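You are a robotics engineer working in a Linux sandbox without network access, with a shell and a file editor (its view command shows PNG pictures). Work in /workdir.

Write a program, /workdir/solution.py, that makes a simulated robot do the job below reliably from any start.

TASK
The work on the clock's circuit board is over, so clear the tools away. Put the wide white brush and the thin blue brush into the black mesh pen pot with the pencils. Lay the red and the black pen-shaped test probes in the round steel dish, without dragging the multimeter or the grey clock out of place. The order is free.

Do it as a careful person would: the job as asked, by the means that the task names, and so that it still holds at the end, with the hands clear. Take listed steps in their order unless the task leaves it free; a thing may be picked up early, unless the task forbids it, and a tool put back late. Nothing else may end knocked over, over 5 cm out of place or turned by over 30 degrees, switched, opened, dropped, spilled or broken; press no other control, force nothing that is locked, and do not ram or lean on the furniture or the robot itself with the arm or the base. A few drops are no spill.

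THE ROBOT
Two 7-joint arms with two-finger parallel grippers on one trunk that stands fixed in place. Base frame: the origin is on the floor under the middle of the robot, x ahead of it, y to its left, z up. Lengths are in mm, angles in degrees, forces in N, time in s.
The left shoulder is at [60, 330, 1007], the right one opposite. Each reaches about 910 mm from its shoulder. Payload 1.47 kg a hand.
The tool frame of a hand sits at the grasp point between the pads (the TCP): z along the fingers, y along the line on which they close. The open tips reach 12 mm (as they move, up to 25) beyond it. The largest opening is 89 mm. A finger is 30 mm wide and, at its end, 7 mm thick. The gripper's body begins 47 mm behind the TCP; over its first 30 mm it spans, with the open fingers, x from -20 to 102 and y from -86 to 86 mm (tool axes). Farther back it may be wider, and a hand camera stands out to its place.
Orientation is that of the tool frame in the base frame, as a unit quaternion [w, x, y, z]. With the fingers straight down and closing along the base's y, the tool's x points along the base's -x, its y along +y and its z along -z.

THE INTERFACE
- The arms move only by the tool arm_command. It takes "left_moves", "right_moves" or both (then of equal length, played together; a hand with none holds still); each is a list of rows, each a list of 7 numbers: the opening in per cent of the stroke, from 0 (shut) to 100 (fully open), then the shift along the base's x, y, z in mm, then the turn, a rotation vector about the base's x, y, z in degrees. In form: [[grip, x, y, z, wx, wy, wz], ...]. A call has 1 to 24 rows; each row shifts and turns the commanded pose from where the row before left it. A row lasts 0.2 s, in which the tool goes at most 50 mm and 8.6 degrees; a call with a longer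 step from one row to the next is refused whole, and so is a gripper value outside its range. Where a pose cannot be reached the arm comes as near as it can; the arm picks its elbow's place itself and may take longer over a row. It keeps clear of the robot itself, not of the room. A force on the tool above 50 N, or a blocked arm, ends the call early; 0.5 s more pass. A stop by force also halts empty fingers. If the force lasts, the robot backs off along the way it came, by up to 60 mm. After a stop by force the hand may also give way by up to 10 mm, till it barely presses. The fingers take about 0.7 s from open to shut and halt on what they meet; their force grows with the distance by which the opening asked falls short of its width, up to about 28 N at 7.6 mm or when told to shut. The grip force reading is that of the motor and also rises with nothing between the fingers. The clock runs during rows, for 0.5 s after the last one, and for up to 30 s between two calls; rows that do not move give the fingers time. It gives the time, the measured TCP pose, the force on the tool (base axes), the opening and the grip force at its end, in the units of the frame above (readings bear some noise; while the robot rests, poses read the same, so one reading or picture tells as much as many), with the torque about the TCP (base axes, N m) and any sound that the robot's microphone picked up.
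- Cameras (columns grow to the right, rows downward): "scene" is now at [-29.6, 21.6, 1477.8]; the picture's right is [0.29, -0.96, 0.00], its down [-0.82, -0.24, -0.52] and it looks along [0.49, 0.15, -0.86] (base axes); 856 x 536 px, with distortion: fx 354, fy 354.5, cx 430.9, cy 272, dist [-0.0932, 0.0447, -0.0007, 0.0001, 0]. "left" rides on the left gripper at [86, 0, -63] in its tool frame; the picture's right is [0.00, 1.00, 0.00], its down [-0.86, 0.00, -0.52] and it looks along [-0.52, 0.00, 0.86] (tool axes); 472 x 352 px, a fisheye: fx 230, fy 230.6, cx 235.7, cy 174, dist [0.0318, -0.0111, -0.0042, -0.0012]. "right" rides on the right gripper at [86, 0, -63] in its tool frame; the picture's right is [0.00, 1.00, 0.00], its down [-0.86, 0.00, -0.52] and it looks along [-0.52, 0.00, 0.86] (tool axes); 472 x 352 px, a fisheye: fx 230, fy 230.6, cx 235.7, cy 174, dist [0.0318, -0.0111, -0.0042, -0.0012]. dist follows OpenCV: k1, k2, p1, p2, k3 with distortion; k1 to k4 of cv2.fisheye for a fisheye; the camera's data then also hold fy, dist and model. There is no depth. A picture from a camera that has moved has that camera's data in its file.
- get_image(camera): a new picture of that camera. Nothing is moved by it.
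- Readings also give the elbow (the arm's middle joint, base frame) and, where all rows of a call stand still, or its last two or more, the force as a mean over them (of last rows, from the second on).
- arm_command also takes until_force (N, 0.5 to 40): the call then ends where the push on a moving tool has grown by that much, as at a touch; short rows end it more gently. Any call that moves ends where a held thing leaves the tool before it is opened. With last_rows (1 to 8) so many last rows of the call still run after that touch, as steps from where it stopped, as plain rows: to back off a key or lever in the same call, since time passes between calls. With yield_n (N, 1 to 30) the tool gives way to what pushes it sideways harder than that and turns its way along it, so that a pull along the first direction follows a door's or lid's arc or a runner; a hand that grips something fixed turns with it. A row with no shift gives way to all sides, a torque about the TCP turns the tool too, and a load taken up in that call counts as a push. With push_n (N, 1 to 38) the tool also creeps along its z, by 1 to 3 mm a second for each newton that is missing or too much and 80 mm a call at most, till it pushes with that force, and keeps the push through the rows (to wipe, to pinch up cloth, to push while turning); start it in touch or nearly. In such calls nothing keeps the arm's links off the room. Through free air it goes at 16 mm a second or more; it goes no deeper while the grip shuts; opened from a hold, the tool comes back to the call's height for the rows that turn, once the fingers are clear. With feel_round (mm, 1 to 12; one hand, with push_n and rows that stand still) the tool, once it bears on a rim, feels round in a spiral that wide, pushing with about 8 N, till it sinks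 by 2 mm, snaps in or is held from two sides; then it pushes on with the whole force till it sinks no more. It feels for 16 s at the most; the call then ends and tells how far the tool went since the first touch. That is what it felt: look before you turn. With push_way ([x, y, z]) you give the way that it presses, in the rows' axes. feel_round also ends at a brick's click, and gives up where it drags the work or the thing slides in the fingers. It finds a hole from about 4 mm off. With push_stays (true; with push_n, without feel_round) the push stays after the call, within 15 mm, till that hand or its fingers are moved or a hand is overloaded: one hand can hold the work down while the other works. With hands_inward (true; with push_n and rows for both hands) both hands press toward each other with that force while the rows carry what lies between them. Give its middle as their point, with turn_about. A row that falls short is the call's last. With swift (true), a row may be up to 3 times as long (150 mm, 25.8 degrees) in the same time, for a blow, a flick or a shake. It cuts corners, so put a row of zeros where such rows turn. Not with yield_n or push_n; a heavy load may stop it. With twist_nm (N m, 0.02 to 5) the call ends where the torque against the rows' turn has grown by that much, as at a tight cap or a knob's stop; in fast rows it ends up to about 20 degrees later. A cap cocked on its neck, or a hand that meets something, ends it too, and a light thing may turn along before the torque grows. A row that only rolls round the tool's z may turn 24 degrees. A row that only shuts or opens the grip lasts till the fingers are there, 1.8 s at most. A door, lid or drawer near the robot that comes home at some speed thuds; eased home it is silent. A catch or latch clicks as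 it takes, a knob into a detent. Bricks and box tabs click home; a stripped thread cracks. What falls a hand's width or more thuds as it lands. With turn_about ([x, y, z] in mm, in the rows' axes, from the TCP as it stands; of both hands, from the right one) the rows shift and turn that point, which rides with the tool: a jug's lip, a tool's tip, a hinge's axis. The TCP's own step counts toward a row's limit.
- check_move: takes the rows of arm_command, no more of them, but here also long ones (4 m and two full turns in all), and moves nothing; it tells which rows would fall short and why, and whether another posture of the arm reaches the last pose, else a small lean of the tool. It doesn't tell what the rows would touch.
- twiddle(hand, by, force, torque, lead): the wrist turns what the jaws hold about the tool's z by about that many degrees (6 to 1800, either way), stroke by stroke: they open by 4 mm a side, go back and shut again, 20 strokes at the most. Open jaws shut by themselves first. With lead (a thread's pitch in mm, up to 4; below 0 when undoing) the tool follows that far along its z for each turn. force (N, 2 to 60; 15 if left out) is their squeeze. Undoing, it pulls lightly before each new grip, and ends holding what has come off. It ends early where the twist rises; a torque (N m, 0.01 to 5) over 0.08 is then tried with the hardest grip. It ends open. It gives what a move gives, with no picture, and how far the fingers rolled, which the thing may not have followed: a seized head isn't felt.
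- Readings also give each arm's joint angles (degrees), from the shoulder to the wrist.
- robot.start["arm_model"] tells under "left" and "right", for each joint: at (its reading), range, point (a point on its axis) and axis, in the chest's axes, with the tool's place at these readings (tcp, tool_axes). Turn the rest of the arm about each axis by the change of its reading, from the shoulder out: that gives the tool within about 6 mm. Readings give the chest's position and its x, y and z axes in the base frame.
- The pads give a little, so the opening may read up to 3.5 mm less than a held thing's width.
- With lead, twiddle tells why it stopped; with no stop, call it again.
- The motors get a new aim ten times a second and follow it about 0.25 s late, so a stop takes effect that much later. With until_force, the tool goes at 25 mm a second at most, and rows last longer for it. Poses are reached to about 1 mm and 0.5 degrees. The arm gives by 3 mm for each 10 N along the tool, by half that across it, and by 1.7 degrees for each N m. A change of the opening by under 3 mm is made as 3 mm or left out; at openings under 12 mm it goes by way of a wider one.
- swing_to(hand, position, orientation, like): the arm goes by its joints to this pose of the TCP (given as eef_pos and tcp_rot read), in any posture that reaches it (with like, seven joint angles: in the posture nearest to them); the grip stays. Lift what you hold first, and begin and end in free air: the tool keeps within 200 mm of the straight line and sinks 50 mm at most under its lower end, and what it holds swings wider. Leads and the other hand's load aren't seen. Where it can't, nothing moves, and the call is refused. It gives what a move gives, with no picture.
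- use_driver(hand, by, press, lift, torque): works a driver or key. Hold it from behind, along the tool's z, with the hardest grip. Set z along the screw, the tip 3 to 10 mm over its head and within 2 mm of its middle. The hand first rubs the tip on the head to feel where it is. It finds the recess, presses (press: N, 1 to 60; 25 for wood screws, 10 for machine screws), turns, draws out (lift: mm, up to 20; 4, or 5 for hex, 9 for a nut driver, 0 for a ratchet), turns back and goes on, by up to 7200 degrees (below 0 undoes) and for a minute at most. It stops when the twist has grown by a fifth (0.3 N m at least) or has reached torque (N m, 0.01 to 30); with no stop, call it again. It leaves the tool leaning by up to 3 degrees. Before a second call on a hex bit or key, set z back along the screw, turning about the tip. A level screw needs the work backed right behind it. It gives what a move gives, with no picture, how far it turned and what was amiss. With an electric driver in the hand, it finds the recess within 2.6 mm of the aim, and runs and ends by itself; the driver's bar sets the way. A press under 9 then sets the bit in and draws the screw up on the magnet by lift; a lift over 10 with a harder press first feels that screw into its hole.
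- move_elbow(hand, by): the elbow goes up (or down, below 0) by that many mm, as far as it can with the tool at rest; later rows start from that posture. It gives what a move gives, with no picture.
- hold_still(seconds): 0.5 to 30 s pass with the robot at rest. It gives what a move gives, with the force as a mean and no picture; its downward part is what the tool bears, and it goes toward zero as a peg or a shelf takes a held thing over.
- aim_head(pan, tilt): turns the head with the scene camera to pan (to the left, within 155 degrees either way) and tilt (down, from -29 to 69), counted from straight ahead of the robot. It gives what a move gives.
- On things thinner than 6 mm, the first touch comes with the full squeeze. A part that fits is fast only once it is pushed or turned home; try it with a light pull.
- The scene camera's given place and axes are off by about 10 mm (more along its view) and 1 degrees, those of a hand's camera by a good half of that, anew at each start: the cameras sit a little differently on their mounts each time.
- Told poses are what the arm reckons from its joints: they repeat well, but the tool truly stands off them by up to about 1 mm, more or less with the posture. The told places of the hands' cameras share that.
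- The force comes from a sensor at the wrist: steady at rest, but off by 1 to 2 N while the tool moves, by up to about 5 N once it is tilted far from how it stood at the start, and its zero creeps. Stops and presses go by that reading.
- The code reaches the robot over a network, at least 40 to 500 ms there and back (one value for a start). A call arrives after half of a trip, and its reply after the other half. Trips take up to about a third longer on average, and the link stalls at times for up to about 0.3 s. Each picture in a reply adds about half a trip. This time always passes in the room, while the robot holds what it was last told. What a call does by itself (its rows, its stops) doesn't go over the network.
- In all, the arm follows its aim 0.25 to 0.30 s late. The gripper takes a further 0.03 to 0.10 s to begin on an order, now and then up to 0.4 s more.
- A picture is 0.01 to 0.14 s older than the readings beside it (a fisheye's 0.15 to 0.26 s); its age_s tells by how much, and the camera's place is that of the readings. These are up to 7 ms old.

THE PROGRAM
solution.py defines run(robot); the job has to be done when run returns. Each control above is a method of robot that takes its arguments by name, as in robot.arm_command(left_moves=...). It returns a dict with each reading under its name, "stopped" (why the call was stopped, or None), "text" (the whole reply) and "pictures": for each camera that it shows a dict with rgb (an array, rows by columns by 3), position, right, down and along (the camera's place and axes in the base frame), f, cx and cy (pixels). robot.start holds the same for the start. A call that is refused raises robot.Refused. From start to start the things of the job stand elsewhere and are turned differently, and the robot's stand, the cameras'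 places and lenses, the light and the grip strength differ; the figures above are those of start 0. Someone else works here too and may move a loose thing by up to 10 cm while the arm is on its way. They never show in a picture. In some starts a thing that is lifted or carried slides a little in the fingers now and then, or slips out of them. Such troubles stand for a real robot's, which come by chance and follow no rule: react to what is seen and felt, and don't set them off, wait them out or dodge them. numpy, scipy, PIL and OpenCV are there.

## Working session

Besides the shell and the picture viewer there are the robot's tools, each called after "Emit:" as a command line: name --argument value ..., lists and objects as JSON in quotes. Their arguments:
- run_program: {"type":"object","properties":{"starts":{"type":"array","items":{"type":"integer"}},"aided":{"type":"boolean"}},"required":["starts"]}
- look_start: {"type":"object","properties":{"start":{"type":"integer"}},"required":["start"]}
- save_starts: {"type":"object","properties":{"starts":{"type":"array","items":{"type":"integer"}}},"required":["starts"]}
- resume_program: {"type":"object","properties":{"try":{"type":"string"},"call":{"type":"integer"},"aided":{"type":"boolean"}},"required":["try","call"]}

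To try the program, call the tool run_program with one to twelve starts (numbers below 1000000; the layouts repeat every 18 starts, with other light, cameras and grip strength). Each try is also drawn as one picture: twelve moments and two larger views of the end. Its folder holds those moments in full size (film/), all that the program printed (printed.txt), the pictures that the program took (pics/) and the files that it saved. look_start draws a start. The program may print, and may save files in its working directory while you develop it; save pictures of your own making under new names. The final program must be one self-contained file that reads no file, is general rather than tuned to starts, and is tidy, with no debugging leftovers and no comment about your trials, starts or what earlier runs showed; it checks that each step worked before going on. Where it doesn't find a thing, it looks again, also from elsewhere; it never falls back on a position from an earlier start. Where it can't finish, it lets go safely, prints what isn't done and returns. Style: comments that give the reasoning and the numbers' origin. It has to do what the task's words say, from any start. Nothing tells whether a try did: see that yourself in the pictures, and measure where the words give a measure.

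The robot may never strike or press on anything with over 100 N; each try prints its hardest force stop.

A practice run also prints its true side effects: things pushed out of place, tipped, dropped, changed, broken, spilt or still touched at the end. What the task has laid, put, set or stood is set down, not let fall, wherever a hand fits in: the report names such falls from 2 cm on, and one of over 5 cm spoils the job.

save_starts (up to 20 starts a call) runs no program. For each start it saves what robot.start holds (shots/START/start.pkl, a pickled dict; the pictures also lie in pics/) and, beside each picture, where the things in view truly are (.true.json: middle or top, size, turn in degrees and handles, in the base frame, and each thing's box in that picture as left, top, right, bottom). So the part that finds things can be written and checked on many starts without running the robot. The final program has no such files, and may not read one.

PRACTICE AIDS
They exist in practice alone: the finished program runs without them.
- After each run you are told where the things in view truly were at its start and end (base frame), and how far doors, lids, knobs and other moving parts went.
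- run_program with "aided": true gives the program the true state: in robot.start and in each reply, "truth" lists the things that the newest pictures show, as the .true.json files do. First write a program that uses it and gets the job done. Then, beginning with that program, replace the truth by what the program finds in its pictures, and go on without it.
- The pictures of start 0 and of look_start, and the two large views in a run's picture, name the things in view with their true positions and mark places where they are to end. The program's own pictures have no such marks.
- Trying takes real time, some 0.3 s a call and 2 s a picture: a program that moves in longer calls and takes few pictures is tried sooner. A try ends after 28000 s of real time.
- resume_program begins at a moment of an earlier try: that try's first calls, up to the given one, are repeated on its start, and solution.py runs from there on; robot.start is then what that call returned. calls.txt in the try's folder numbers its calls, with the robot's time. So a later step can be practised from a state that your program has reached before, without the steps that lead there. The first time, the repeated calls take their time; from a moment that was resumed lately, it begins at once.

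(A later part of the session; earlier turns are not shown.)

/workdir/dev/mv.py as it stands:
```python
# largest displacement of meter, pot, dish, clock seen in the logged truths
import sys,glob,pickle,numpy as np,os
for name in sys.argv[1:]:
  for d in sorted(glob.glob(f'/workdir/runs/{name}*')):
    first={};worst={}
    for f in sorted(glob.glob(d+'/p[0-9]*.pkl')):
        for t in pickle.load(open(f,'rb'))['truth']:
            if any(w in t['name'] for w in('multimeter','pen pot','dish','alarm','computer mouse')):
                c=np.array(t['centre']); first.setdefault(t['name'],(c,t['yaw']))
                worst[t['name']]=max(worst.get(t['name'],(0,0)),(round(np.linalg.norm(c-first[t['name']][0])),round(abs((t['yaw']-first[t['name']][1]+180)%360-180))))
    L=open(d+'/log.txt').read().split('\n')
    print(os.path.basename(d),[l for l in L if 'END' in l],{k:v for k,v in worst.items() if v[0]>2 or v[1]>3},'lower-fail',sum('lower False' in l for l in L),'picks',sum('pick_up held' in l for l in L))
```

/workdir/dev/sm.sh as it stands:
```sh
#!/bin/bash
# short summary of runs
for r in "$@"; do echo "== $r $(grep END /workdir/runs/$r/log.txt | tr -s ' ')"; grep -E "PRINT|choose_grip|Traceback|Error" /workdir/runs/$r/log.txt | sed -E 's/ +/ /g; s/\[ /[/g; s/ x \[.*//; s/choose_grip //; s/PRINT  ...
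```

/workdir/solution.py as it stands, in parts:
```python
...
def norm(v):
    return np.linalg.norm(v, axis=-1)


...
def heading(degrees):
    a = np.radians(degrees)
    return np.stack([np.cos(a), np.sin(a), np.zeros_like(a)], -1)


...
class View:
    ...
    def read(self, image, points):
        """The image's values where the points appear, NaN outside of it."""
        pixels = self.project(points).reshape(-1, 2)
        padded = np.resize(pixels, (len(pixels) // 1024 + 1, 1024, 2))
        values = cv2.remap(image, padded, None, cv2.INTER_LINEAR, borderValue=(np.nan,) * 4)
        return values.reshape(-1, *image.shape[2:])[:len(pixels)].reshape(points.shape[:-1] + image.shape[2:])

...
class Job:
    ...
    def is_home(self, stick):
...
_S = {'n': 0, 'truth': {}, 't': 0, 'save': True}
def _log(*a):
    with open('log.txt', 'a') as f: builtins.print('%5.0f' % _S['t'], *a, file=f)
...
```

```bash
cd /workdir; cat src/d_arm.py src/e_desk.py; cat dev/hooks.py
```

```text
# ---------------------------------------------------------------------------------- the arms

EMPTY = 3.5             # shut fingers that read less hold a lead at the most


class Setback(Exception):
    """A step did not work as planned; the job goes on with a fresh look."""


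class Chain:
    """The kinematics of one arm, for many postures at a time."""

    def __init__(self, start, side):
        model, chest = start["arm_model"][side], np.array(start["chest position"])
        self.at, self.limits = np.array(model["at"]), np.array(model["range"])
        self.points, self.tcp = np.array(model["point"]) + chest, np.array(model["tcp"]) + chest
        self.axes = unit(np.array(model["axis"], float))
        self.tool = Rotation.from_matrix(np.array(model["tool_axes"]).T).as_matrix()

    def forward(self, joints):
        """The TCP, the tool's orientation, and a point on each joint's axis with that axis."""
        rotation, shift = np.tile(np.eye(3), (len(joints), 1, 1)), np.zeros((len(joints), 3))
        points, axes = [], []
        for point, axis, angle in zip(self.points, self.axes, (joints - self.at).T):
            points.append(rotation @ point + shift)
            axes.append(rotation @ axis)
            rotation = rotation @ turn(axis, angle)
            shift = points[-1] - rotation @ point
        return rotation @ self.tcp + shift, rotation @ self.tool, np.stack(points, 1), np.stack(axes, 1)

    def inverse(self, positions, tools, joints=None, roll=0.0):
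        """Postures for these poses, and which of them are sound.

        They start from the given joints, or else elbow up with the forearm rolled as given. The
        third joint stays as it starts, which keeps the elbow high above the desk.
        """
        if joints is None:
            wrist = positions - 247 * tools[:, :, 2] - self.points[0]
            joints = np.tile([0.0, 10, 0, 100, roll, 70, 0], (len(positions), 1))
            joints[:, 0] = np.degrees(np.arctan2(wrist[:, 1], wrist[:, 0])) * np.sign(self.axes[0, 2])
            twist = self.forward(joints)[1].transpose(0, 2, 1) @ tools
            joints[:, 6] = np.degrees(np.arctan2(twist[:, 1, 0] - twist[:, 0, 1], twist[:, 0, 0] + twist[:, 1, 1]))
            joints[:, 6] *= np.sign(self.axes[6] @ self.tool[:, 2])
        joints, free = np.array(np.broadcast_to(joints, (len(positions), 7)), float), [0, 1, 3, 4, 5, 6]
        for _ in range(18):
            position, tool, points, axes = self.forward(joints)
            error = np.c_[(positions - position) / 300, Rotation.from_matrix(tools @ tool.transpose(0, 2, 1)).as_rotvec()]
            slope = np.concatenate([np.cross(axes, position[:, None] - points) / 300, axes], 2)[:, free]
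            step = np.degrees(np.linalg.solve(slope @ slope.transpose(0, 2, 1) + 1e-3 * np.eye(6),
                                              slope @ error[..., None])[..., 0])
            joints[:, free] += step * np.minimum(1, 25 / (np.abs(step).max(1, keepdims=True) + 1e-9))
        joints = (joints + 180) % 360 - 180
        # The elbow is straight at 23 degrees and the wrist at 0; both are singular there.
        sound = (np.abs(error).max(1) < 3e-3) & (self.margin(joints) > 6) & (joints[:, 3] > 36) & (joints[:, 5] > 15)
        return joints, sound

    def margin(self, joints):
        return np.minimum(joints - self.limits[:, 0], self.limits[:, 1] - joints).min(-1)

    def links(self, joints):
        """Points along the arm from the elbow to the hand; the links are within 55 mm of them."""
        position, tool, points, _ = self.forward(joints)
        corners = np.stack([points[:, 3], points[:, 5], points[:, 6], position - 110 * tool[:, :, 2]], 1)
        share_of = np.linspace(0, 1, 7)[:, None, None, None]
        return np.concatenate(corners[:, :-1] + share_of * (corners[:, 1:] - corners[:, :-1]), 1)


class Arm:
    """One arm with its gripper and its camera."""

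    def __init__(self, robot, side):
        self.robot, self.side, self.chain = robot, side, Chain(robot.start, side)
        self.grip = 100.0
        self.held = None            # the stick in the fingers, in the tool frame
        self.mount, self.palette = np.zeros(6), None
        self.note(robot.start)

    def note(self, reply):
        w, x, y, z = reply[f"{self.side}_tcp_rot"]
        self.position = np.array(reply[f"{self.side}_eef_pos"], float)
        self.tool = Rotation.from_quat([x, y, z, w]).as_matrix()
        self.joints = np.array(reply[f"{self.side}_joint angles"], float)
        self.gap = reply[f"{self.side}_finger_gap"]
        self.stopped = reply.get("stopped")

    def rows(self, poses, step, angle):
        rows, position, tool = [], self.position, self.tool
        for next_position, next_tool in poses:
            shift = next_position - position
            rotation = Rotation.from_matrix(next_tool @ tool.T).as_rotvec(degrees=True)
            count = int(max(1, np.ceil(norm(shift) / step), np.ceil(norm(rotation) / angle)))
            rows += [[self.grip, *(shift / count).tolist(), *(rotation / count).tolist()]] * count
            position, tool = next_position, next_tool
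        return rows

    def send(self, rows, **options):
        try:
            self.note(self.robot.arm_command(**{f"{self.side}_moves": rows}, **options))
        except self.robot.Refused as refusal:
            raise Setback(f"the robot refused a move: {refusal}")

    def command(self, rows, **options):
        """Play the rows; tells whether they were broken off for no good reason."""
        for i in range(0, len(rows), 24):
            self.send(rows[i:i + 24], **options)
            # The robot also halts when a lead slides off the fingers. Only their gap, once they
            # have had time to close, tells whether the tool itself is gone.
            halted = "left the tool" in (self.stopped or "")
            if halted:
                self.send([[self.grip, 0, 0, 0, 0, 0, 0]] * 2)
            if self.held and self.gap < EMPTY:
                name, self.held = self.held.shape.name, None
                raise Setback(f"the {name} slipped out of the fingers")
            if halted or self.stopped:
                return halted
        return False

    def move(self, poses, step, angle, **options):
        for _ in range(5):
            if not self.command(self.rows(poses, step, angle), **options):
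                break
            away = [norm(position - self.position) + angle_between(tool, self.tool) for position, tool in poses]
            poses = poses[np.argmin(away):]

    def follow(self, poses, step=25, angle=5):
        """Go through these poses in free air."""
        self.move(poses, step, angle)
        position, tool = poses[-1]
        if norm(self.position - position) > 8 or angle_between(self.tool, tool) > 4:
            raise Setback(f"the {self.side} arm fell short of its pose")

    def feel(self, position, force, step):
        """Go straight toward the position till the tool touches something; tells whether it did."""
        self.move([(position, self.tool)], step, 5, until_force=force)
        return bool(self.stopped)

    def press(self):
        """Bear on the ground with some 8 N. Tips that merely touch it ride up over a thin brush."""
        self.command([[self.grip, 0, 0, -5, 0, 0, 0]])

    def withdraw(self, rise):
        """Draw the empty hand away: a level one goes backward first, off the brush that it stood up."""
        back = self.position - 55 * self.tool[:, 2] * (self.tool[2, 2] > -0.7)
        self.command(self.rows([(back, self.tool)], 12, 5) + [[self.grip, 0, 0, rise / 4, 0, 0, 0]] * 4)

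    def can_follow(self, poses):
        """Ask the robot, which picks the elbow's place itself, whether it gets through the poses."""
        stride = int(np.ceil(len(poses) / 20))
        rows = self.rows(poses[::-stride][::-1], np.inf, np.inf)
        return not self.robot.check_move(**{f"{self.side}_moves": rows}).get(f"{self.side} hand would fall short")

    def swing(self, joints):
        """Go to a posture by the joints; tells whether the robot took the order."""
        position, tool = [value[0] for value in self.chain.forward(joints[None])[:2]]
        x, y, z, w = Rotation.from_matrix(tool).as_quat().tolist()
        try:
            self.note(self.robot.swing_to(hand=self.side, position=position.tolist(),
                                          orientation=[w, x, y, z], like=joints.tolist()))
        except self.robot.Refused:
            return False
        if norm(self.position - position) > 10:
            raise Setback(f"the {self.side} arm was stopped on its way")
        return True

    def jaws(self, gap):
        self.grip = float(np.clip(gap / 0.889, 0, 100))     # the stroke is 88.9 mm
        if gap > 0:
            self.held = None
        self.command([[self.grip, 0, 0, 0, 0, 0, 0]] * 2)

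    def look(self):
        # A picture is up to a quarter of a second older than its pose, so the arm has to be at rest.
        self.note(self.robot.hold_still(seconds=0.5))
        view = View(self.robot.get_image(camera=self.side)["pictures"][self.side], self.position, self.tool, self.gap)
        view.remount(self.mount)
        if self.palette:
            view.classify(self.palette)
        return view

    def held_stick(self):
        """What the fingers hold, in the base frame."""
        return Stick(self.held.shape, self.position + self.tool @ self.held.centre, self.tool @ self.held.axis)

    def hold(self, stick):
        self.held = in_tool(stick, self.position, self.tool)


def in_tool(stick, position, tool):
    return Stick(stick.shape, (stick.centre - position) @ tool, stick.axis @ tool)


# ---------------------------------------------------------------------------------- the desk

def outline_distance(points, centre, outline):
    """The distance from a body of revolution whose wall runs through these (radius, height) pairs."""
    flat = np.stack([norm(points[..., :2] - centre[:2]), points[..., 2] - centre[2]], -1)
    distance = np.inf
    for a, b in zip(np.array(outline[:-1]), np.array(outline[1:])):
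        along = np.clip((flat - a) @ (b - a) / ((b - a) @ (b - a)), 0, 1)
        distance = np.minimum(distance, norm(flat - a - along[..., None] * (b - a)))
    return distance


class Desk:
    """What is known of the desk: the mat, the clutter on it, the two containers and the sticks."""

    xs, ys = np.arange(360.0, 940, 2), np.arange(-380.0, 700, 2)    # all that the arms reach of it

    def __init__(self, floor):
        self.floor = floor
        self.heights = np.full((len(self.xs), len(self.ys)), CLUTTER_HEIGHT)
        self.leads = np.zeros_like(self.heights)
        self.front, self.right, self.left = self.xs[0], self.ys[0], self.ys[-1]
        self.pot = self.dish = self.field = None
        self.sticks = {}

    def window(self, spot, reach, step=2):
        """The grid's coordinates within reach of a spot."""
        return [values[np.abs(values - middle) <= reach][::step // 2] for values, middle in zip((self.xs, self.ys), spot)]

    def map_clutter(self, views, xs, ys, without=None):
        heights = clutter_heights(views, self.floor, xs, ys, without)
        cells = np.ix_(np.isin(self.xs, xs), np.isin(self.ys, ys))
        self.heights[cells] = np.where(np.isnan(heights), self.heights[cells], heights)
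        # The edges of broad things are thin dark lines too.
        broad = cv2.morphologyEx(np.uint8(self.heights[cells] > 12), cv2.MORPH_OPEN, np.ones((7, 7)))
        self.leads[cells] = lead_traces(views, self.floor, xs, ys, without) * (1 - cv2.dilate(broad, np.ones((9, 9))))
        self.field = None

    def find_edges(self):
        bare = cv2.morphologyEx(np.uint8(self.heights == 0), cv2.MORPH_OPEN, np.ones((15, 15)))
        i, j = np.nonzero(bare)
        if len(i) < 10000:
            raise Setback("the mat was not found")
        # The mat's printed border, 10 mm wide, does not count as bare.
        self.front, self.right = self.xs[i.min()] - 10, self.ys[j.min()] - 10
        self.left = self.right + MAT_WIDTH

    def clutter_distance(self, points):
        """The distance from the mapped clutter, negative inside it. Leads are too low to count."""
        if self.field is None:
            heights, cells = self.heights * (self.heights > 12), grid(self.xs, self.ys, 0)
            heights[self.xs < self.front] = 0
            for centre, radius in ((self.pot, POT_RADIUS), (self.dish, DISH_RADIUS)):
                if centre is not None:
                    heights[norm(cells[..., :2] - centre[:2]) < radius + 4] = 0
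            solid = heights[..., None] > np.arange(0, CLUTTER_HEIGHT + 40, 4)
            self.field = (distance_transform_edt(~solid, (2, 2, 4)) - distance_transform_edt(solid, (2, 2, 4))).astype("f4")
        index = (points - [self.xs[0], self.ys[0], self.floor + 2]) / [2, 2, 4]
        return map_coordinates(self.field, np.moveaxis(index, -1, 0), order=1, mode="nearest") - 1

    def things_distance(self, points, ignore=None):
        """The distance from the containers' walls and from all sticks but the one being handled."""
        distance = np.full(points.shape[:-1], 99.0)
        if self.pot is not None:
            wall = outline_distance(points, self.pot, [(POT_RADIUS - 1, 0), (POT_RADIUS - 1, POT_HEIGHT)])
            distance = np.minimum(distance, wall - 2)
        if self.dish is not None:
            wall = outline_distance(points, self.dish, [(DISH_FLOOR_RADIUS, DISH_FLOOR), (DISH_RADIUS - 1, DISH_HEIGHT)])
            distance = np.minimum(distance, wall - 1)
        for shape, stick in self.sticks.items():
            if shape is not ignore:
                distance = np.minimum(distance, stick.distance(points) - shape.half_width)
        return distance

    def room_distance(self, points):
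        """Only the mat is mapped; what stands round it is kept clear of as blocks along its edges."""
        far = 1e4
        blocks = [((self.front + 110, -far, -far), (far, self.right - 35, self.floor + 150)),     # jug
                  ((self.front + 230, -far, -far), (far, self.right - 170, far)),                 # computer
                  ((self.front + 460, -far, -far), (far, far, far)),                              # screen, lamp
                  ((-far, self.left + 85, -far), (far, far, far)),                                # wall
                  ((-far, self.left - 110, -far), (self.front - 20, far, self.floor + 160))]      # bed
        return np.min([norm(points - np.clip(points, low, high)) for low, high in blocks], 0)

    def mat(self, points):
        """The mat's height under the points."""
        return np.full(points.shape[:-1], self.floor)

    def bowl(self, points):
        """How high the points of a thing in the dish must be: over its floor, its wall or its rim."""
        radius = norm(points[..., :2] - self.dish[:2])
        return self.floor + np.interp(radius, [DISH_FLOOR_RADIUS, DISH_RADIUS], [DISH_FLOOR, DISH_HEIGHT])

    def over_dish(self, points):
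        return self.dish is not None and norm(points[..., :2] - self.dish[:2]) < DISH_RADIUS

    def ground(self, points):
        """The height of the mat, or of the dish's floor, under the points."""
        return self.mat(points) + DISH_FLOOR * self.over_dish(points)

    def cell(self, cells, points):
        """What a map of the desk holds at the points."""
        index = (points[..., :2] - [self.xs[0], self.ys[0]]) / 2
        return map_coordinates(cells, np.moveaxis(index, -1, 0), order=0, mode="nearest")

    def bears(self, shape, centres, axes):
        """Which poses are those of a stick at rest: on the desk, and nowhere near afloat."""
        points = centres[..., None, :] + np.linspace(-1, 1, 15)[:, None] * shape.half_length * axes[..., None, :]
        under = self.floor + self.cell(self.heights, points)
        if self.dish is not None:
            under = np.where(self.over_dish(points), self.bowl(points), under)
        return ((centres[..., 0] > self.front - 10) & (centres[..., 2] < self.floor + CLUTTER_HEIGHT + shape.half_height + 2)
                & ((points[..., 2] - under).min(-1) < shape.half_height + 12))




# ==== DEV HOOKS
import builtins, pickle, time, traceback
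np.set_printoptions(suppress=True, precision=1, linewidth=250)
_S = {'n': 0, 'truth': {}, 't': 0, 'save': True}
def _log(*a):
    with open('log.txt', 'a') as f: builtins.print('%5.0f' % _S['t'], *a, file=f)
def print(*a):
    _log('PRINT', *a); builtins.print('%.0f' % _S['t'], *a)
def _st(s): return 'None' if s is None else f'{s.shape.name} {s.centre} {np.round(s.axis*100).astype(int)} sc {s.score:.2f}'
def _wrap(cls, name, fmt):
    f = getattr(cls, name)
    def g(self, *a, **k):
        t = time.time()
        try: r = f(self, *a, **k)
        except Setback as e:
            _log(name, 'SETBACK', e); raise
        m = fmt(self, r, *a, **k)
        if m is not None: _log(name, m, '(%.0fs)' % (time.time() - t))
        return r
    setattr(cls, name, g)
_note = Arm.note
def _n(self, reply):
    _note(self, reply); _S['t'] = reply.get('t', 0); self.reply = reply
Arm.note = _n
class _R:
    def __init__(s, r): s.r = r
    def __getattr__(s, k): return getattr(s.r, k)
    def get_image(s, camera):
        r = s.r.get_image(camera=camera); _S['truth'] = r.get('truth') or []; return r
def _look(self, v):
    p = dict(v.picture); p.update(cam=self.side, truth=_S['truth'], mount=self.mount, held=None if not self.held else (self.held.shape.name, self.held.centre, self.held.axis),
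                                  state={k: x for k, x in self.reply.items() if k not in ('pictures', 'truth', 'text')})
    pickle.dump(p, open(f"p{_S['n']:03d}_{self.side}.pkl", 'wb')); _S['n'] += 1
    T = [(t['name'][:6], t['centre'], t.get('yaw'), t.get('tilt')) for t in _S['truth'] if any(w in t['name'] for w in ('probe', 'brush', 'pot', 'dish', 'multim', 'pencil'))]
    new = [t for t in T if t not in _S.setdefault('seen', [])]; _S['seen'] += new
    return f"p{_S['n']-1:03d} {self.side} cam {v.position} " + ' '.join(f"{n}{np.int32(c).tolist()}y{y:.0f}t{tl}" for n, c, y, tl in new)
_wrap(Arm, 'look', _look)
_a = lambda s: f"{s.side} {s.position} q {np.int32(s.joints)} gap {s.gap} F {s.reply[s.side+'_contact_force']} {s.stopped or ''} {s.reply.get('sound') or ''}"
_wrap(Arm, 'follow', lambda s, r, *a, **k: _a(s))
_wrap(Arm, 'feel', lambda s, r, p, *a: f"to {p} " + _a(s)[:130])
_wrap(Arm, 'swing', lambda s, r, q: None if r and np.abs(q - s.joints).max() < 12 else f"{r} want {np.int32(q)} " + _a(s))
_wrap(Arm, 'jaws', lambda s, r, g: _a(s) if g < 80 else None)
_wrap(Arm, 'can_follow', lambda s, r, p: None if r else 'NO')
_wrap(Job, 'find_home', lambda s, r, h, v, *a: f"{h} {r} {getattr(s.desk, h)} sc {_S.get('bp', 0):.2f} n{len(v)} " + (' '.join(_st(s.desk.sticks.get(p)) for p in PENCILS) if h == 'pot' and len(v) > 1 else ''))
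_wrap(Job, 'find_stick', lambda s, r, sh, *a: _st(r) + (f' home {s.is_home(r)}' if r else ' ' + sh.name))
_wrap(Job, 'choose_grip', lambda s, r, pl, st, home, *a: f"{pl.arm.side} {home} " + ('NONE' if r is None else f"grip {r.cost:.0f} gap {r.gap:.0f} s {(r.position-st.centre)@st.axis:.0f} {r.position} z {np.round(r.tool[:,2]*100)} x {np.round(r.tool[:,0]*100)} q {np.int32(r.above)}"))
_wrap(Job, 'see_in_hand', lambda s, r, arm, v: f"{arm.held.centre} {np.round(arm.held.axis*100)} world " + _st(arm.held_stick()))
_wrap(Job, 'pick_up', lambda s, r, arm, *a: f"held {arm.held.centre} {np.round(arm.held.axis*100)}")
_wrap(Job, 'lower', lambda s, r, arm, pose, home, *k: f"{r} cost {pose.cost:.0f} z {np.round(pose.tool[:,2]*100)} x {np.round(pose.tool[:,0]*100)} off {arm.position-pose.position} " + _st(arm.held_stick()))
_wrap(Planner, 'clear_steps', lambda s, r, p, sh: f'{r} of {len(p)}')
_wrap(Job, 'survey', lambda s, r: f"floor {s.desk.floor:.1f} edges {s.desk.front} {s.desk.right} {s.desk.left}")
_init = Job.__init__
def _i(self, robot): _init(self, robot); _S['job'] = self
Job.__init__ = _i
def _dump():
    J = _S['job']; d = J.desk
    pickle.dump(dict(desk={k: v for k, v in d.__dict__.items() if k not in ('field', 'sticks')}, sticks={k.name: (v.centre, v.axis) for k, v in d.sticks.items()},
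                     arms={h: dict(joints=a.joints, position=a.position, tool=a.tool, gap=a.gap, held=a.held and (a.held.shape.name, a.held.centre, a.held.axis)) for h, a in J.arms.items()}), open('s%04d.pkl' % _S['t'], 'wb'))
def _pre(name):
    f = getattr(Job, name)
    def g(self, *a, **k): _dump(); return f(self, *a, **k)
    setattr(Job, name, g)
for _x in ('put_away', 'hover', 'recover'): _pre(_x)
_wrap(Job, 'carry', lambda s, r, arm, way: 'clear %.0f elbow %s' % (s.planners[arm.side].body_clearance(arm.joints[None])[0], arm.reply[arm.side + '_elbow']))
_bp, _cal, _rf = best_place, calibrate, refine
def best_place(*a):
    r = _bp(*a); _S['bp'] = r[0]; return r
def calibrate(*a):
    r = _cal(*a); _log('calib', np.round(r[0], 2).tolist(), '%.1f %.2f' % r[1:]); return r
def refine(g, v, d, spread, *a, **k):
    r = _rf(g, v, d, spread, *a, **k)
    if spread == 2.5 or abs(norm(d[0]) - .4) < .01: _log('  seen', _st(r), 'apart %.1f' % r.apart(g))
    return r
_run = run
def run(robot):
    t = time.time()
    try: _run(_R(robot))
    except Exception:
        _log(traceback.format_exc()); raise
    _log('END real %.0f' % (time.time() - t))
```

```bash
cd /workdir; python dev/mv.py 029; sh dev/sm.sh 029_start56 029_start64 029_start77 029_start63 2>&1 | cut -c1-200; ls runs/029_start56
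```

```text
029_start54 ['  465 END real 814'] {} lower-fail 0 picks 4
029_start56 ['  555 END real 930'] {} lower-fail 0 picks 4
029_start63 ['  520 END real 889'] {} lower-fail 0 picks 5
029_start64 ['  711 END real 1048'] {'multimeter': (4, 0)} lower-fail 0 picks 6
029_start65 ['  474 END real 896'] {'multimeter': (10, 0)} lower-fail 0 picks 4
029_start66 ['  583 END real 1049'] {} lower-fail 0 picks 5
029_start76 ['  534 END real 951'] {} lower-fail 0 picks 4
029_start77 ['  527 END real 923'] {} lower-fail 0 picks 4
== 029_start56  555 END real 930
 106 left dish grip 1 gap 22 s -10 [670. 519. 778.2] z [0. 0. -100.]
 201 left dish grip 4 gap 22 s -22 [557.4 293.2 778.2] z [0. 0. -100.]
 336 right pot grip 122 gap 19 s 50 [620.6 -255.8 778.2] z [0. 0. -100.]
 446 right pot grip 112 gap 39 s 44 [535.9 110.8 781.9] z [-1. 14. -99.]
== 029_start64  711 END real 1048
 122 left dish grip 5 gap 22 s -10 [732.3 576.7 779.2] z [7. 2. -100.]
 226 left dish grip 41 gap 15 s -22 [607.8 344.6 779. ] z [-7. -0. -100.]
 342 right pot grip 315 gap 12 s 66 [488.6 -108.5 780.9] z [0. 24. -97.]
 342 right mat grip 10 gap 19 s -19 [490.1 -23.9 778. ] z [0. 0. -100.]
 408 right pot grip 39 gap 19 s 38 [501.9 -3. 778. ] z [0. 0. -100.]
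 444 !! the blue brush slipped out of the fingers.
 466 right pot grip 20 gap 19 s 38 [497.2 -20.4 778. ] z [0. 0. -100.]
 588 right pot grip 33 gap 39 s 49 [580. 162.8 781.2] z [27. -4. -96.]
== 029_start77  527 END real 923
 97 left dish grip 12 gap 22 s 7 [753.3 530.3 780. ] z [8. -6. -100.]
 178 left dish grip 128 gap 15 s -29 [587.2 330.7 778.9] z [1. -7. -100.]
 203 !! something is in the way to the red probe.
 238 left dish grip 122 gap 22 s 4 [586.3 363.8 779.7] z [-1. 14. -99.]
 332 right pot grip 43 gap 19 s 42 [665. -211.8 777.9] z [0. 0. -100.]
 435 right pot grip 58 gap 39 s 51 [577.6 163. 783.7] z [45. -0. -89.]
== 029_start63  520 END real 889
 98 left dish grip 0 gap 22 s -6 [656.6 357.4 778.4] z [0. 0. -100.]
 182 left dish grip 7 gap 22 s -22 [608. 294.2 779.6] z [-7. -0. -100.]
 275 right pot NONE (1s)
 275 right mat grip 40 gap 19 s -29 [635.7 -142.6 778.4] z [0. 0. -100.]
 328 right pot grip 20 gap 19 s 42 [671. -221.2 778.4] z [0. 0. -100.]
 425 right pot grip 65 gap 39 s 47 [582.1 112.4 782.2] z [16. 5. -99.]
calls.txt
film
film.png
log.txt
p000_right.pkl
p001_right.pkl
p002_right.pkl
p003_right.pkl
p004_right.pkl
p005_right.pkl
p006_left.pkl
p007_left.pkl
p008_left.pkl
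p009_left.pkl
p010_left.pkl
p011_left.pkl
p012_left.pkl
p013_left.pkl
p014_left.pkl
p015_left.pkl
p016_left.pkl
p017_left.pkl
p018_left.pkl
p019_left.pkl
p020_left.pkl
p021_left.pkl
p022_left.pkl
p023_left.pkl
p024_left.pkl
p025_left.pkl
p026_left.pkl
p027_left.pkl
p028_left.pkl
p029_left.pkl
p030_left.pkl
p031_left.pkl
p032_left.pkl
p033_left.pkl
p034_left.pkl
p035_left.pkl
p036_right.pkl
p037_right.pkl
p038_right.pkl
p039_right.pkl
p040_right.pkl
p041_right.pkl
p042_left.pkl
p043_left.pkl
p044_left.pkl
p045_right.pkl
p046_right.pkl
p047_right.pkl
p048_right.pkl
p049_right.pkl
p050_right.pkl
p051_right.pkl
p052_right.pkl
p053_right.pkl
p054_left.pkl
p055_left.pkl
p056_right.pkl
p057_right.pkl
p058_right.pkl
pics
printed.txt
s0106.pkl
s0145.pkl
s0201.pkl
s0238.pkl
s0335.pkl
s0362.pkl
s0446.pkl
s0476.pkl
solution.py
```

```bash
cd /workdir; cat dev/lg.sh dev/mv.py dev/pg.py; sh dev/lg.sh 029_start56 330 560 230
```

```text
#!/bin/bash
# lg.sh run from to [width]
awk -v a=$2 -v b=$3 '$1+0>=a && $1+0<=b' /workdir/runs/$1/log.txt | grep -v "look p.*\]  (" | sed -E 's/ \([0-9]+s\)$//; s/ +/ /g; s/\[ /[/g; s/stopped in row [0-9]+ \((left|right) hand\)://; s/yellow pencil.*//; s/ q \[[^]]*\]//' | cut -c1-${4:-170}
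# largest displacement of meter, pot, dish, clock seen in the logged truths
import sys,glob,pickle,numpy as np,os
for name in sys.argv[1:]:
  for d in sorted(glob.glob(f'/workdir/runs/{name}*')):
    first={};worst={}
    for f in sorted(glob.glob(d+'/p[0-9]*.pkl')):
        for t in pickle.load(open(f,'rb'))['truth']:
            if any(w in t['name'] for w in('multimeter','pen pot','dish','alarm','computer mouse')):
                c=np.array(t['centre']); first.setdefault(t['name'],(c,t['yaw']))
                worst[t['name']]=max(worst.get(t['name'],(0,0)),(round(np.linalg.norm(c-first[t['name']][0])),round(abs((t['yaw']-first[t['name']][1]+180)%360-180))))
    L=open(d+'/log.txt').read().split('\n')
    print(os.path.basename(d),[l for l in L if 'END' in l],{k:v for k,v in worst.items() if v[0]>2 or v[1]>3},'lower-fail',sum('lower False' in l for l in L),'picks',sum('pick_up held' in l for l in L))
# usage: pg.py run scale cols gamma n...   (tiles brightened pkl pictures into v/a.png)
import sys,glob,pickle,cv2,numpy as np
run,sc,cols,gm=sys.argv[1],float(sys.argv[2]),int(sys.argv[3]),float(sys.argv[4]); ims=[]
for n in sys.argv[5:]:
    p=pickle.load(open(glob.glob(f'/workdir/runs/{run}/p{int(n):03d}_*')[0],'rb'))
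    im=np.uint8(255*(p['rgb']/255.)**gm); im=cv2.resize(im,None,fx=sc,fy=sc,interpolation=cv2.INTER_CUBIC)[...,::-1].copy()
    cv2.putText(im,n,(4,16),0,.55,(0,255,255),2); ims.append(im)
while len(ims)%cols: ims.append(ims[0]*0)
cv2.imwrite('/workdir/v/a.png',np.vstack([np.hstack(ims[i:i+cols]) for i in range(0,len(ims),cols)]))
 336 find_home pot True [521. -211.8 753.2] sc 0.49 n3 
 336 find_stick blue brush [628.6 -206.4 756.2] [-16 -99 0] sc 0.93 home False
 336 choose_grip right pot grip 122 gap 19 s 50 [620.6 -255.8 778.2] z [0. 0. -100.] x [16. 99. 0.]
 344 jaws right [624.4 -183.8 967.9] gap 18.4 F [-0.3, -0.2, -0.1] 
 347 seen blue brush [628.9 -207.7 756.2] [-16 -99 0] sc 0.96 apart 1.4
 348 follow right [620.7 -255.9 863.2] gap 18.4 F [-0.4, 0.0, -0.1] 
 352 feel to [620.9 -255.8 798.2] right [621. -256.2 798.5] gap 18.4 F [-0.3, 0.0, 0.0] 
 353 seen blue brush [629.1 -207.4 756.2] [-16 -99 0] sc 0.90 apart 1.0
 355 follow right [620.9 -254.9 799. ] gap 18.4 F [-0.4, 0.0, -0.1] 
 356 feel to [621.2 -255.9 784.2] right [621. -256.4 783.7] gap 18.4 F [-0.2, 0.0, 0.0] 
 358 feel to [621.2 -255.9 772.2] right [621.2 -256.2 778.2] gap 18.4 F [-0.1, 0.0, 0.2]  the force 
 361 jaws right [621.4 -255.6 777.8] gap 6.0 F [-3.5, -0.2, 7.7] 
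 363 follow right [621.2 -255.9 859. ] gap 6.0 F [-0.1, -0.2, -0.3] 
 363 pick_up held [49.7 0. 21.7] [-100. 0. -0.]
 373 follow right [467.6 -243. 1032.7] gap 6.0 F [-0.2, -0.4, 0.0] 
 373 carry clear 44 elbow [-67.0, -358.9, 1275.1]
 374 look p041 right cam [405.9 -242.3 940.6] fine b[493, -240, 984]y-134t91
 385 find_home pot True [520.2 -211. 753.2] sc 0.45 n2 
 385 seen blue brush [490.4 -241.5 1014.7] [-5 -5 100] sc 0.54 apart 1.2
 385 see_in_hand [49.7 0.3 21.5] [-100. 1. 0.] world blue brush [492. -239.9 984.7] [-5 -5 100] sc 0.00
 388 follow right [459.9 -249.8 1032.6] gap 6.0 F [-0.4, -0.2, -0.2] 
 396 feel to [472.6 -237.4 901.3] right [474.5 -236.4 900.5] gap 6.0 F [-0.3, -0.3, 0.1] 
 399 feel to [475.4 -234.7 872.6] right [474.4 -235.8 887.6] gap 6.0 F [-0.6, -0.2, 0.9]  the
 400 look p044 left cam [688.6 -46. 1097.6] pen po[522, -211, 802]y-20t0 fine b[502, -231, 840]y-133t92 short [509, -211, 823]y-20t34 short [535, -211, 823]y-20t34
 400 find_home pot True [521.8 -210.2 753.2] sc 0.42 n1 
 400 lower True cost 43 z [100. -1. 10.] x [10. 10. -99.] off [0.4 0.3 0.1] blue brush [500.7 -230.5 840.6] [-9 -10 99] sc 0.00
 402 jaws right [474.5 -235.8 887.6] gap 18.9 F [-0.4, -0.3, 0.0] 
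 404 follow right [471.6 -238. 911. ] gap 18.9 F [-0.5, -0.3, 0.0] 
 406 follow right [469.7 -240.4 935. ] gap 82.8 F [-0.1, -0.2, 0.0] 
 417 look p045 right cam [556.6 -327.5 1032.7] fine b[516, -231, 831]y-80t71 short [509, -210, 822]y-19t34 short [535, -209, 822]y-24t34
 428 find_home pot True [521. -211.8 753.2] sc 0.40 n3 
 428 find_stick blue brush [515.8 -231.1 831.5] [10 -47 87] sc 0.61 home True
 446 find_stick white brush [582.1 105.6 776.3] [-96 15 -22] sc 0.74 home False
 446 choose_grip right pot grip 112 gap 39 s 44 [535.9 110.8 781.9] z [-1. 14. -99.] x [-99. 12. 2.]
 456 jaws right [540.1 120.3 965. ] gap 38.9 F [-0.5, -0.1, -0.3] 
 461 seen white brush [580.3 106.3 775.9] [-97 15 -22] sc 0.79 apart 2.0
 462 follow right [535.7 111. 867.1] gap 38.9 F [-0.4, 0.2, -0.1] 
 466 feel to [536. 111.1 801.9] right [536.3 111. 800.6] gap 38.9 F [-0.6, 0.0, 0.0] 
 467 seen white brush [580.8 106.6 776. ] [-96 15 -22] sc 0.83 apart 1.5
 468 follow right [535.2 112.1 801. ] gap 38.9 F [-0.7, 0.1, -0.1] 
 470 feel to [536. 111.5 787.9] right [536.6 111.1 787.9] gap 38.9 F [-0.4, 0.0, -0.1] 
 472 feel to [536. 111.5 775.9] right [536.6 111.6 780.5] gap 39.1 F [-0.4, -0.3, 0.7]  the f
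 475 jaws right [538.5 110.2 780.2] gap 26.9 F [-1.0, -2.8, 7.0] 
 477 follow right [536.2 110.8 860.9] gap 26.9 F [-0.4, 0.0, -0.2] 
 477 pick_up held [-43.9 0. 4.8] [97. 0. 23.]
 494 follow right [488.2 -213.8 1032. ] gap 26.5 F [-0.2, -0.1, -0.3] 
 494 carry clear 44 elbow [98.0, -251.1, 1290.9]
 495 look p053 right cam [424.8 -156. 1103.2] flat b[501, -224, 994]y157t91
 501 look p054 left cam [689. -46.3 1097.7] flat b[501, -224, 994]y158t91
 501 find_home pot True [523.6 -210.6 753.2] sc 0.37 n1 
 501 seen white brush [500.6 -226.4 990.5] [0 -1 100] sc 0.53 apart 3.6
 501 see_in_hand [-44.5 2.1 7.4] [97. -0. 24.] world white brush [500.6 -226.4 990.5] [0 -1 100] sc 0.00
 504 follow right [500.6 -231.4 1033.3] gap 26.5 F [-0.3, 0.0, -0.2] 
 512 feel to [495.7 -217.7 902.6] right [497.9 -217.6 901.7] gap 26.5 F [-0.2, 0.3, -0.2] 
 515 feel to [494.6 -214.9 873.8] right [495.2 -216.4 885.5] gap 26.5 F [0.0, 0.2, 0.0]  the force 
 516 look p055 left cam [689. -46.5 1097.7] flat b[507, -223, 846]y-79t87 fine b[524, -230, 829]y-71t64 short [512, -206, 821]y-1t36 short [535, -208, 822]y-24t34
 516 find_home pot True [520. -211. 753.2] sc 0.31 n1 
 516 lower True cost 215 z [75. -64. 14.] x [-15. 5. 99.] off [0. -0. -3.2] white brush [506. -225.2 842.5] [4 -9 99] sc 0.00
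 518 jaws right [495.2 -216.4 885.5] gap 40.0 F [-0.1, 0.3, 0.2] 
 519 follow right [496.4 -218.9 908.8] gap 40.0 F [-0.1, 0.0, -0.3] 
 521 jaws right [496.6 -218.7 908.7] gap 40.0 F [-0.2, 0.1, -0.2] 
 522 follow right [496.9 -221. 933.8] gap 40.0 F [-0.2, 0.3, -0.2] 
 535 look p056 right cam [574.3 -328.5 1032.1] flat b[517, -231, 835]y-60t60 fine b[525, -230, 829]y-69t63 short [536, -209, 822]y-69t35 short [512, -205, 821]y0t36
 546 find_home pot True [522. -211.8 753.2] sc 0.37 n3 
 546 find_stick blue brush [525.4 -235.7 813.7] [7 18 98] sc 0.29 home True
 546 find_stick white brush [515.6 -230.2 832.1] [26 -45 85] sc 0.39 home True
 555 END real 930
```

View /workdir/runs/029_start56/film.png

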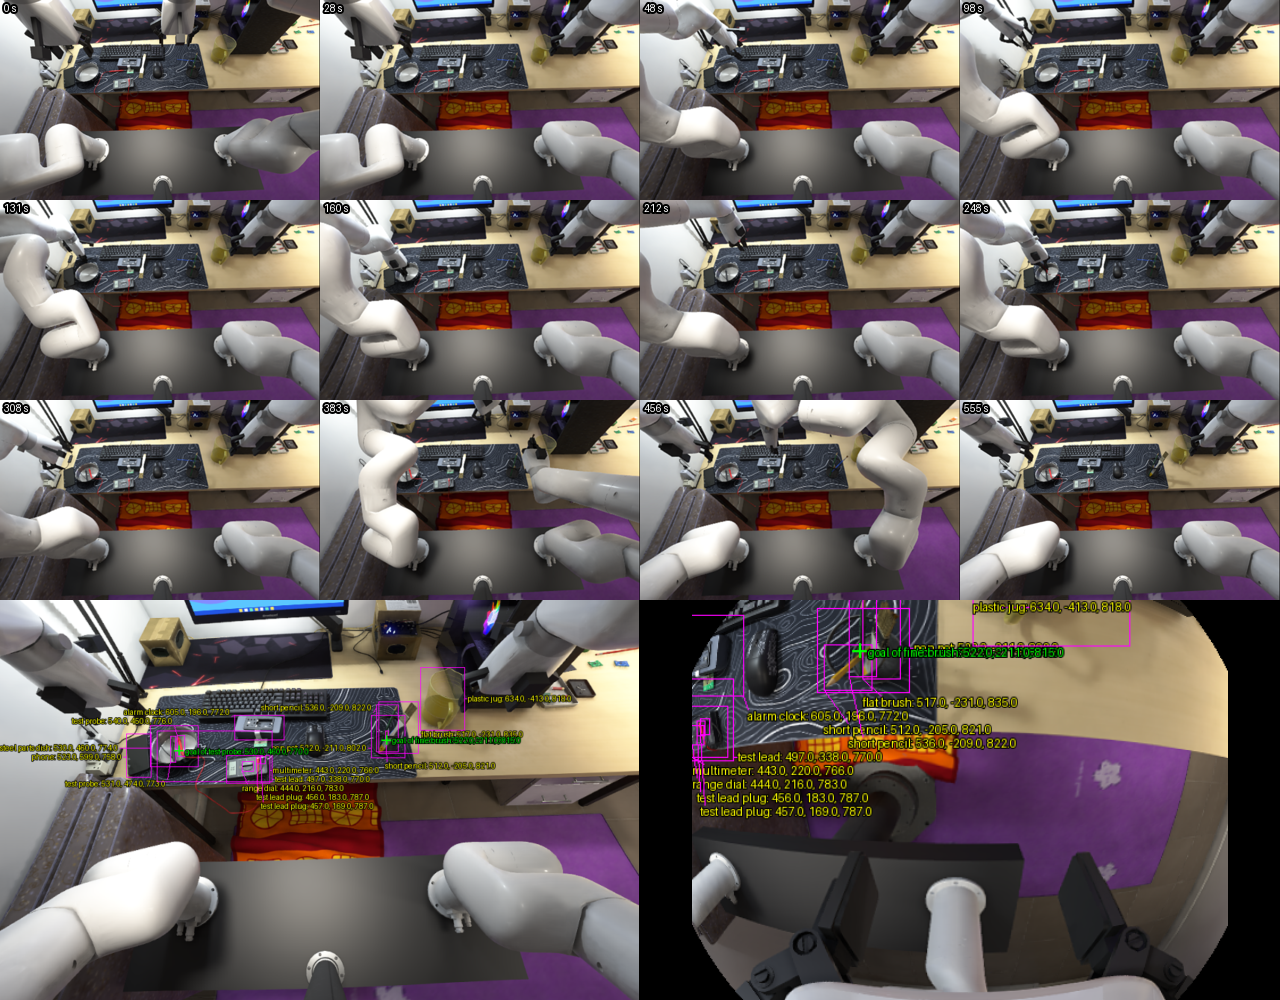

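```bash
cd /workdir; sh dev/lg.sh 029_start64 340 520 200; echo; sh dev/lg.sh 029_start77 176 275 200
```

```text
 342 find_home pot True [581.8 -80.6 753. ] sc 0.56 n3 
 342 find_stick blue brush [489.8 -42.7 756. ] [-2 -100 0] sc 0.94 home False
 342 choose_grip right pot grip 315 gap 12 s 66 [488.6 -108.5 780.9] z [0. 24. -97.] x [-2. -97. -24.]
 342 choose_grip right mat grip 10 gap 19 s -19 [490.1 -23.9 778. ] z [0. 0. -100.] x [2. 100. 0.]
 351 jaws right [477.8 -22.6 967.6] gap 18.7 F [-0.3, -0.1, 0.0] 
 354 seen blue brush [490.1 -43.8 756. ] [-2 -100 0] sc 0.95 apart 1.3
 356 follow right [490. -23.8 863. ] gap 18.7 F [-0.6, 0.1, 0.3] 
 359 feel to [490.5 -23.9 798. ] right [490.4 -23.9 797.8] gap 18.7 F [-0.4, 0.1, 0.3] 
 361 seen blue brush [490.4 -43.4 756. ] [-2 -100 0] sc 0.94 apart 0.8
 363 follow right [490.4 -23.7 798.1] gap 18.7 F [-0.5, 0.1, 0.2] 
 364 feel to [490.8 -23.9 784. ] right [491. -24.3 783.7] gap 18.7 F [-0.7, -0.1, 0.3] 
 366 feel to [490.8 -23.9 772. ] right [491.1 -23.9 778.3] gap 18.7 F [-0.6, 0.1, 1.1]  the force on 
 369 jaws right [491.6 -22.4 777.9] gap 5.9 F [-3.2, -0.5, 8.4] 
 371 follow right [491.5 -24. 858.9] gap 5.1 F [-0.7, -0.1, 0.0] 
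 371 pick_up held [-20.3 0. 21.9] [-100. 0. -0.]
 374 follow right [500.2 56.5 847.7] gap 5.1 F [-0.5, -0.2, 0.6] 
 374 carry clear 44 elbow [207.1, -211.1, 1236.8]
 378 feel to [500. 56.3 791.9] right [499.9 56. 791.6] gap 5.1 F [-0.5, 0.2, 0.3] 
 381 feel to [500. 56.3 762.9] right [500.1 56.4 777.9] gap 5.1 F [-0.4, 0.2, 0.7]  the force on t
 381 lower True cost 114 z [0. 0. -100.] x [0. 100. 0.] off [0.1 0.1 0. ] blue brush [500.1 36. 756.1] [0 -100 0] sc 0.00
 383 jaws right [500.2 56.4 778.3] gap 17.9 F [0.0, 0.0, 1.2] 
 384 follow right [499.4 56.3 801.5] gap 17.9 F [-0.6, -0.1, 0.0] 
 386 jaws right [499.7 56.4 801.4] gap 17.9 F [-0.4, 0.1, 0.2] 
 387 follow right [499.6 56.1 826.4] gap 17.9 F [-0.4, 0.1, 0.2] 
 396 look p035 right cam [586.7 -29.1 1035.9] fine b[502, 37, 756]y-90t30
 408 find_home pot True [582.1 -79.9 753. ] sc 0.50 n3 
 408 find_stick blue brush [501.8 35. 756. ] [0 -100 0] sc 0.93 home False
 408 choose_grip right pot grip 39 gap 19 s 38 [501.9 -3. 778. ] z [0. 0. -100.] x [0. -100. 0.]
 417 jaws right [444.3 55. 959.7] gap 18.7 F [-0.5, 0.4, -0.2] 
 422 seen blue brush [501.7 36.3 756. ] [0 -100 0] sc 0.91 apart 1.4
 424 follow right [501.4 -2.2 862.8] gap 18.3 F [-0.3, 0.1, 0.3] 
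 428 feel to [501.6 -3. 798. ] right [501.3 -3.6 797.9] gap 18.3 F [-0.3, 0.1, 0.5] 
 429 seen blue brush [501.7 40. 756. ] [-1 -100 0] sc 0.94 apart 5.0
 431 follow right [501.2 -3.1 798.3] gap 18.3 F [-0.3, -0.1, 0.1] 
 433 feel to [501.3 -3. 784. ] right [501.2 -3.4 783.4] gap 18.3 F [-0.1, -0.1, 0.5] 
 435 feel to [501.3 -3. 772. ] right [501.5 -3. 778.4] gap 18.7 F [-0.4, 0.2, 0.8]  the force on 
 438 jaws right [502.3 -1.9 778. ] gap 5.9 F [-2.5, -0.9, 9.0] 
 440 follow right [501.4 -3.5 858.6] gap 5.9 F [-0.3, 0.1, 0.1] 
 440 pick_up held [-36.7 0. 22.3] [100. 0. -1.]
 444 follow SETBACK the blue brush slipped out of the fingers
 444 carry SETBACK the blue brush slipped out of the fingers
 444 PRINT Setback: the blue brush slipped out of the fingers.
 446 jaws right [502.5 -30.7 902.6] gap 12.9 F [-0.6, 0.4, -0.1] 
 454 look p040 right cam [582. -102.3 1036.3] fine b[495, 19, 756]y-86t150
 466 find_home pot True [582.2 -80.1 753. ] sc 0.56 n3 
 466 find_stick blue brush [495. 17.5 756. ] [6 -100 0] sc 0.94 home False
 466 choose_grip right pot grip 20 gap 19 s 38 [497.2 -20.4 778. ] z [0. 0. -100.] x [-6. 100. 0.]
 475 jaws right [471.7 -13.2 965.5] gap 19.1 F [-0.4, -0.1, 0.3] 
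 478 seen blue brush [495.6 16.6 756. ] [6 -100 0] sc 0.95 apart 1.1
 480 follow right [497.5 -20.8 863.4] gap 19.1 F [-0.4, 0.0, 0.3] 
 484 feel to [497.8 -20.4 798. ] right [497.3 -21.1 796.6] gap 19.1 F [-0.5, -0.2, 0.6] 
 485 seen blue brush [495.8 15.2 756. ] [6 -100 0] sc 0.87 apart 2.4
 487 follow right [498.5 -20. 797.3] gap 19.1 F [-0.3, -0.2, 0.4] 
 489 feel to [498. -20.4 784. ] right [497.8 -20.5 783.6] gap 19.1 F [-0.3, -0.3, 0.5] 
 491 feel to [498. -20.4 772. ] right [498. -20.5 778.4] gap 19.1 F [-0.2, 0.0, 0.8]  the force on 
 494 jaws right [497.9 -19.3 777.8] gap 5.9 F [-2.7, 0.4, 8.1] 
 496 follow right [497.5 -20.8 858. ] gap 5.9 F [-0.4, -0.1, 0.1] 
 496 pick_up held [36.9 0. 21.9] [-100. 0. -0.]
 506 follow right [538.7 -42.4 1022.1] gap 5.9 F [-0.9, 2.7, -2.2] 
 506 carry clear 44 elbow [104.0, -283.9, 1297.8]
 507 look p045 right cam [470.8 -47.1 937.4] fine b[563, -44, 986]y116t88
 520 find_home pot True [581.5 -78.8 753. ] sc 0.55 n2 
 520 seen blue brush [563.8 -44.7 980.3] [-3 6 100] sc 0.63 apart 2.5
 520 see_in_hand [38.9 0.9 23.5] [-100. -1. -0.] world blue brush [563.7 -44.5 984.3] [-3 6 100] sc 0.00

 178 find_home dish True [580.2 508.6 752.9] sc 0.81 n3 
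 178 find_stick red probe [583.9 359.4 758.4] [-11 99 0] sc 0.66 home False
 178 choose_grip left dish grip 128 gap 15 s -29 [587.2 330.7 778.9] z [1. -7. -100.] x [-11. 99. -7.]
 192 jaws left [558. 397.4 962.8] gap 15.1 F [0.1, 0.2, 0.0] 
 195 seen red probe [583.2 360.2 758.4] [-11 99 0] sc 0.69 apart 1.1
 196 follow left [587.3 330.8 864.3] gap 15.1 F [0.1, 0.2, 0.1] 
 200 feel to [586.6 330.7 798.9] left [585.3 330.8 797.7] gap 15.1 F [0.2, 0.1, 0.2] 
 201 look p025 left cam [573. 419.8 856.9] test p[583, 361, 760]y97t3
 201 seen red probe [583.6 360.5 758.4] [-11 99 0] sc 0.66 apart 1.2
 202 follow left [586.6 331.2 798. ] gap 15.6 F [0.1, 0.0, 0.1] 
 203 feel to [586.9 330.7 784.9] left [587.6 330.3 786.6] gap 15.6 F [-0.3, 0.2, 1.3]  the force on th
 203 pick_up SETBACK something is in the way to the red probe
 203 PRINT Setback: something is in the way to the red probe.
 211 look p026 left cam [645.1 433.1 1029.9] test p[586, 361, 760]y95t22
 220 find_home dish True [580.6 509.4 752.9] sc 0.67 n3 
 220 find_stick black probe [580.3 522.1 774.3] [100 -9 -3] sc 0.66 home True
 226 swing True want [3 1 0 118 -9 52 -35] left [566.8 324.4 964.4] gap 88.9 F [0.2, 0.1, -0.1] 
 238 find_home dish True [580.2 508.6 752.9] sc 0.80 n3 
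 238 find_stick red probe [586.6 360.1 758.4] [-8 100 0] sc 0.65 home False
 238 choose_grip left dish grip 122 gap 22 s 4 [586.3 363.8 779.7] z [-1. 14. -99.] x [-8. 99. 14.]
 251 jaws left [557.9 397.9 962.9] gap 21.6 F [0.0, -0.1, 0.0] 
 255 seen red probe [586.1 360.6 758.4] [-8 100 0] sc 0.71 apart 0.8
 256 follow left [585.2 363.6 865. ] gap 21.6 F [0.3, 0.0, -0.1] 
 259 feel to [585.8 363.8 799.7] left [585.1 363.7 799.2] gap 21.6 F [0.2, 0.1, 0.0] 
 260 seen red probe [586.4 359.9 758.4] [-8 100 0] sc 0.79 apart 0.7
 261 follow left [586.5 363.8 799.1] gap 21.6 F [0.2, -0.4, -0.4] 
 262 feel to [586.1 363.8 785.7] left [586.2 363.6 785.9] gap 21.6 F [0.1, -0.1, 0.0] 
 264 feel to [586.1 363.8 773.7] left [586.3 363.7 783.2] gap 21.6 F [0.2, 0.0, 0.9]  the force on the
 264 clear_steps 19 of 19
 265 follow left [585.7 363.6 785.7] gap 21.6 F [0.0, 0.0, -0.1] 
 268 feel to [591.7 291.9 786.2] left [591.6 291.4 785.7] gap 21.6 F [0.2, 0.4, 0.0] 
 271 follow left [587. 363.8 783.4] gap 21.6 F [0.1, -0.2, -0.2] 
 273 jaws left [587.1 363.4 781.8] gap 12.0 F [-1.7, 0.0, 5.3] 
 275 follow left [549.4 363.7 863.7] gap 12.0 F [0.2, 0.0, -0.6] 
 275 pick_up held [-6.5 0. 22.8] [99. 0. 14.]
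```

```bash
cd /workdir; cat build.py; cp -r src dev/src_029; cat > dev/e13.py <<'EOF'


# ==== EXPERIMENT: the belief is shifted as if things had been moved
def _shift(rng):
    return heading(rng.uniform(0, 360)) * rng.uniform(25, 100)
_put_away, _put_down = Job.put_away, Job.put_down
def _pa(self, stick, shunned):
    rng = _S.setdefault('rng', np.random.default_rng(int(abs(self.desk.pot[0] * 1000))))
    if ('s', stick.shape) not in _S and not self.is_home(stick):
        _S['s', stick.shape] = 1
        d = _shift(rng) if rng.random() < 0.6 else stick.axis * [1, 1, 0] * rng.uniform(20, 70) * rng.choice([-1, 1])
        stick.centre = stick.centre + d
        _log('FAKE', stick.shape.name, d)
    return _put_away(self, stick, shunned)
def _pd(self, arm, home):
    rng = _S['rng']
    if home in ('pot', 'dish') and ('h', arm.held.shape) not in _S:
        _S['h', arm.held.shape] = 1
        d, before = _shift(rng), getattr(self.desk, home)
        for shape, stick in self.desk.sticks.items():
            if shape is not arm.held.shape and norm(stick.centre[:2] - before[:2]) < 60:
                stick.centre = stick.centre + d
        setattr(self.desk, home, before + d); self.desk.field = None
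        _log('FAKE', home, d)
    return _put_down(self, arm, home)
Job.put_away, Job.put_down = _pa, _pd
EOF
python build.py dev/e13.py; python -c "import ast;ast.parse(open('solution.py').read())"
```

```text
import glob,sys
s=''.join(open(f).read() for f in sorted(glob.glob('/workdir/src/[a-z]_*.py')))
if 'final' not in sys.argv: s+=open('/workdir/dev/hooks.py').read()
for a in sys.argv[1:]:
    if a.endswith('.py'): s+=open(a).read()
open('/workdir/solution.py','w').write(s); compile(s,'solution.py','exec'); print(len(s.splitlines()),'lines')
1801 lines
```

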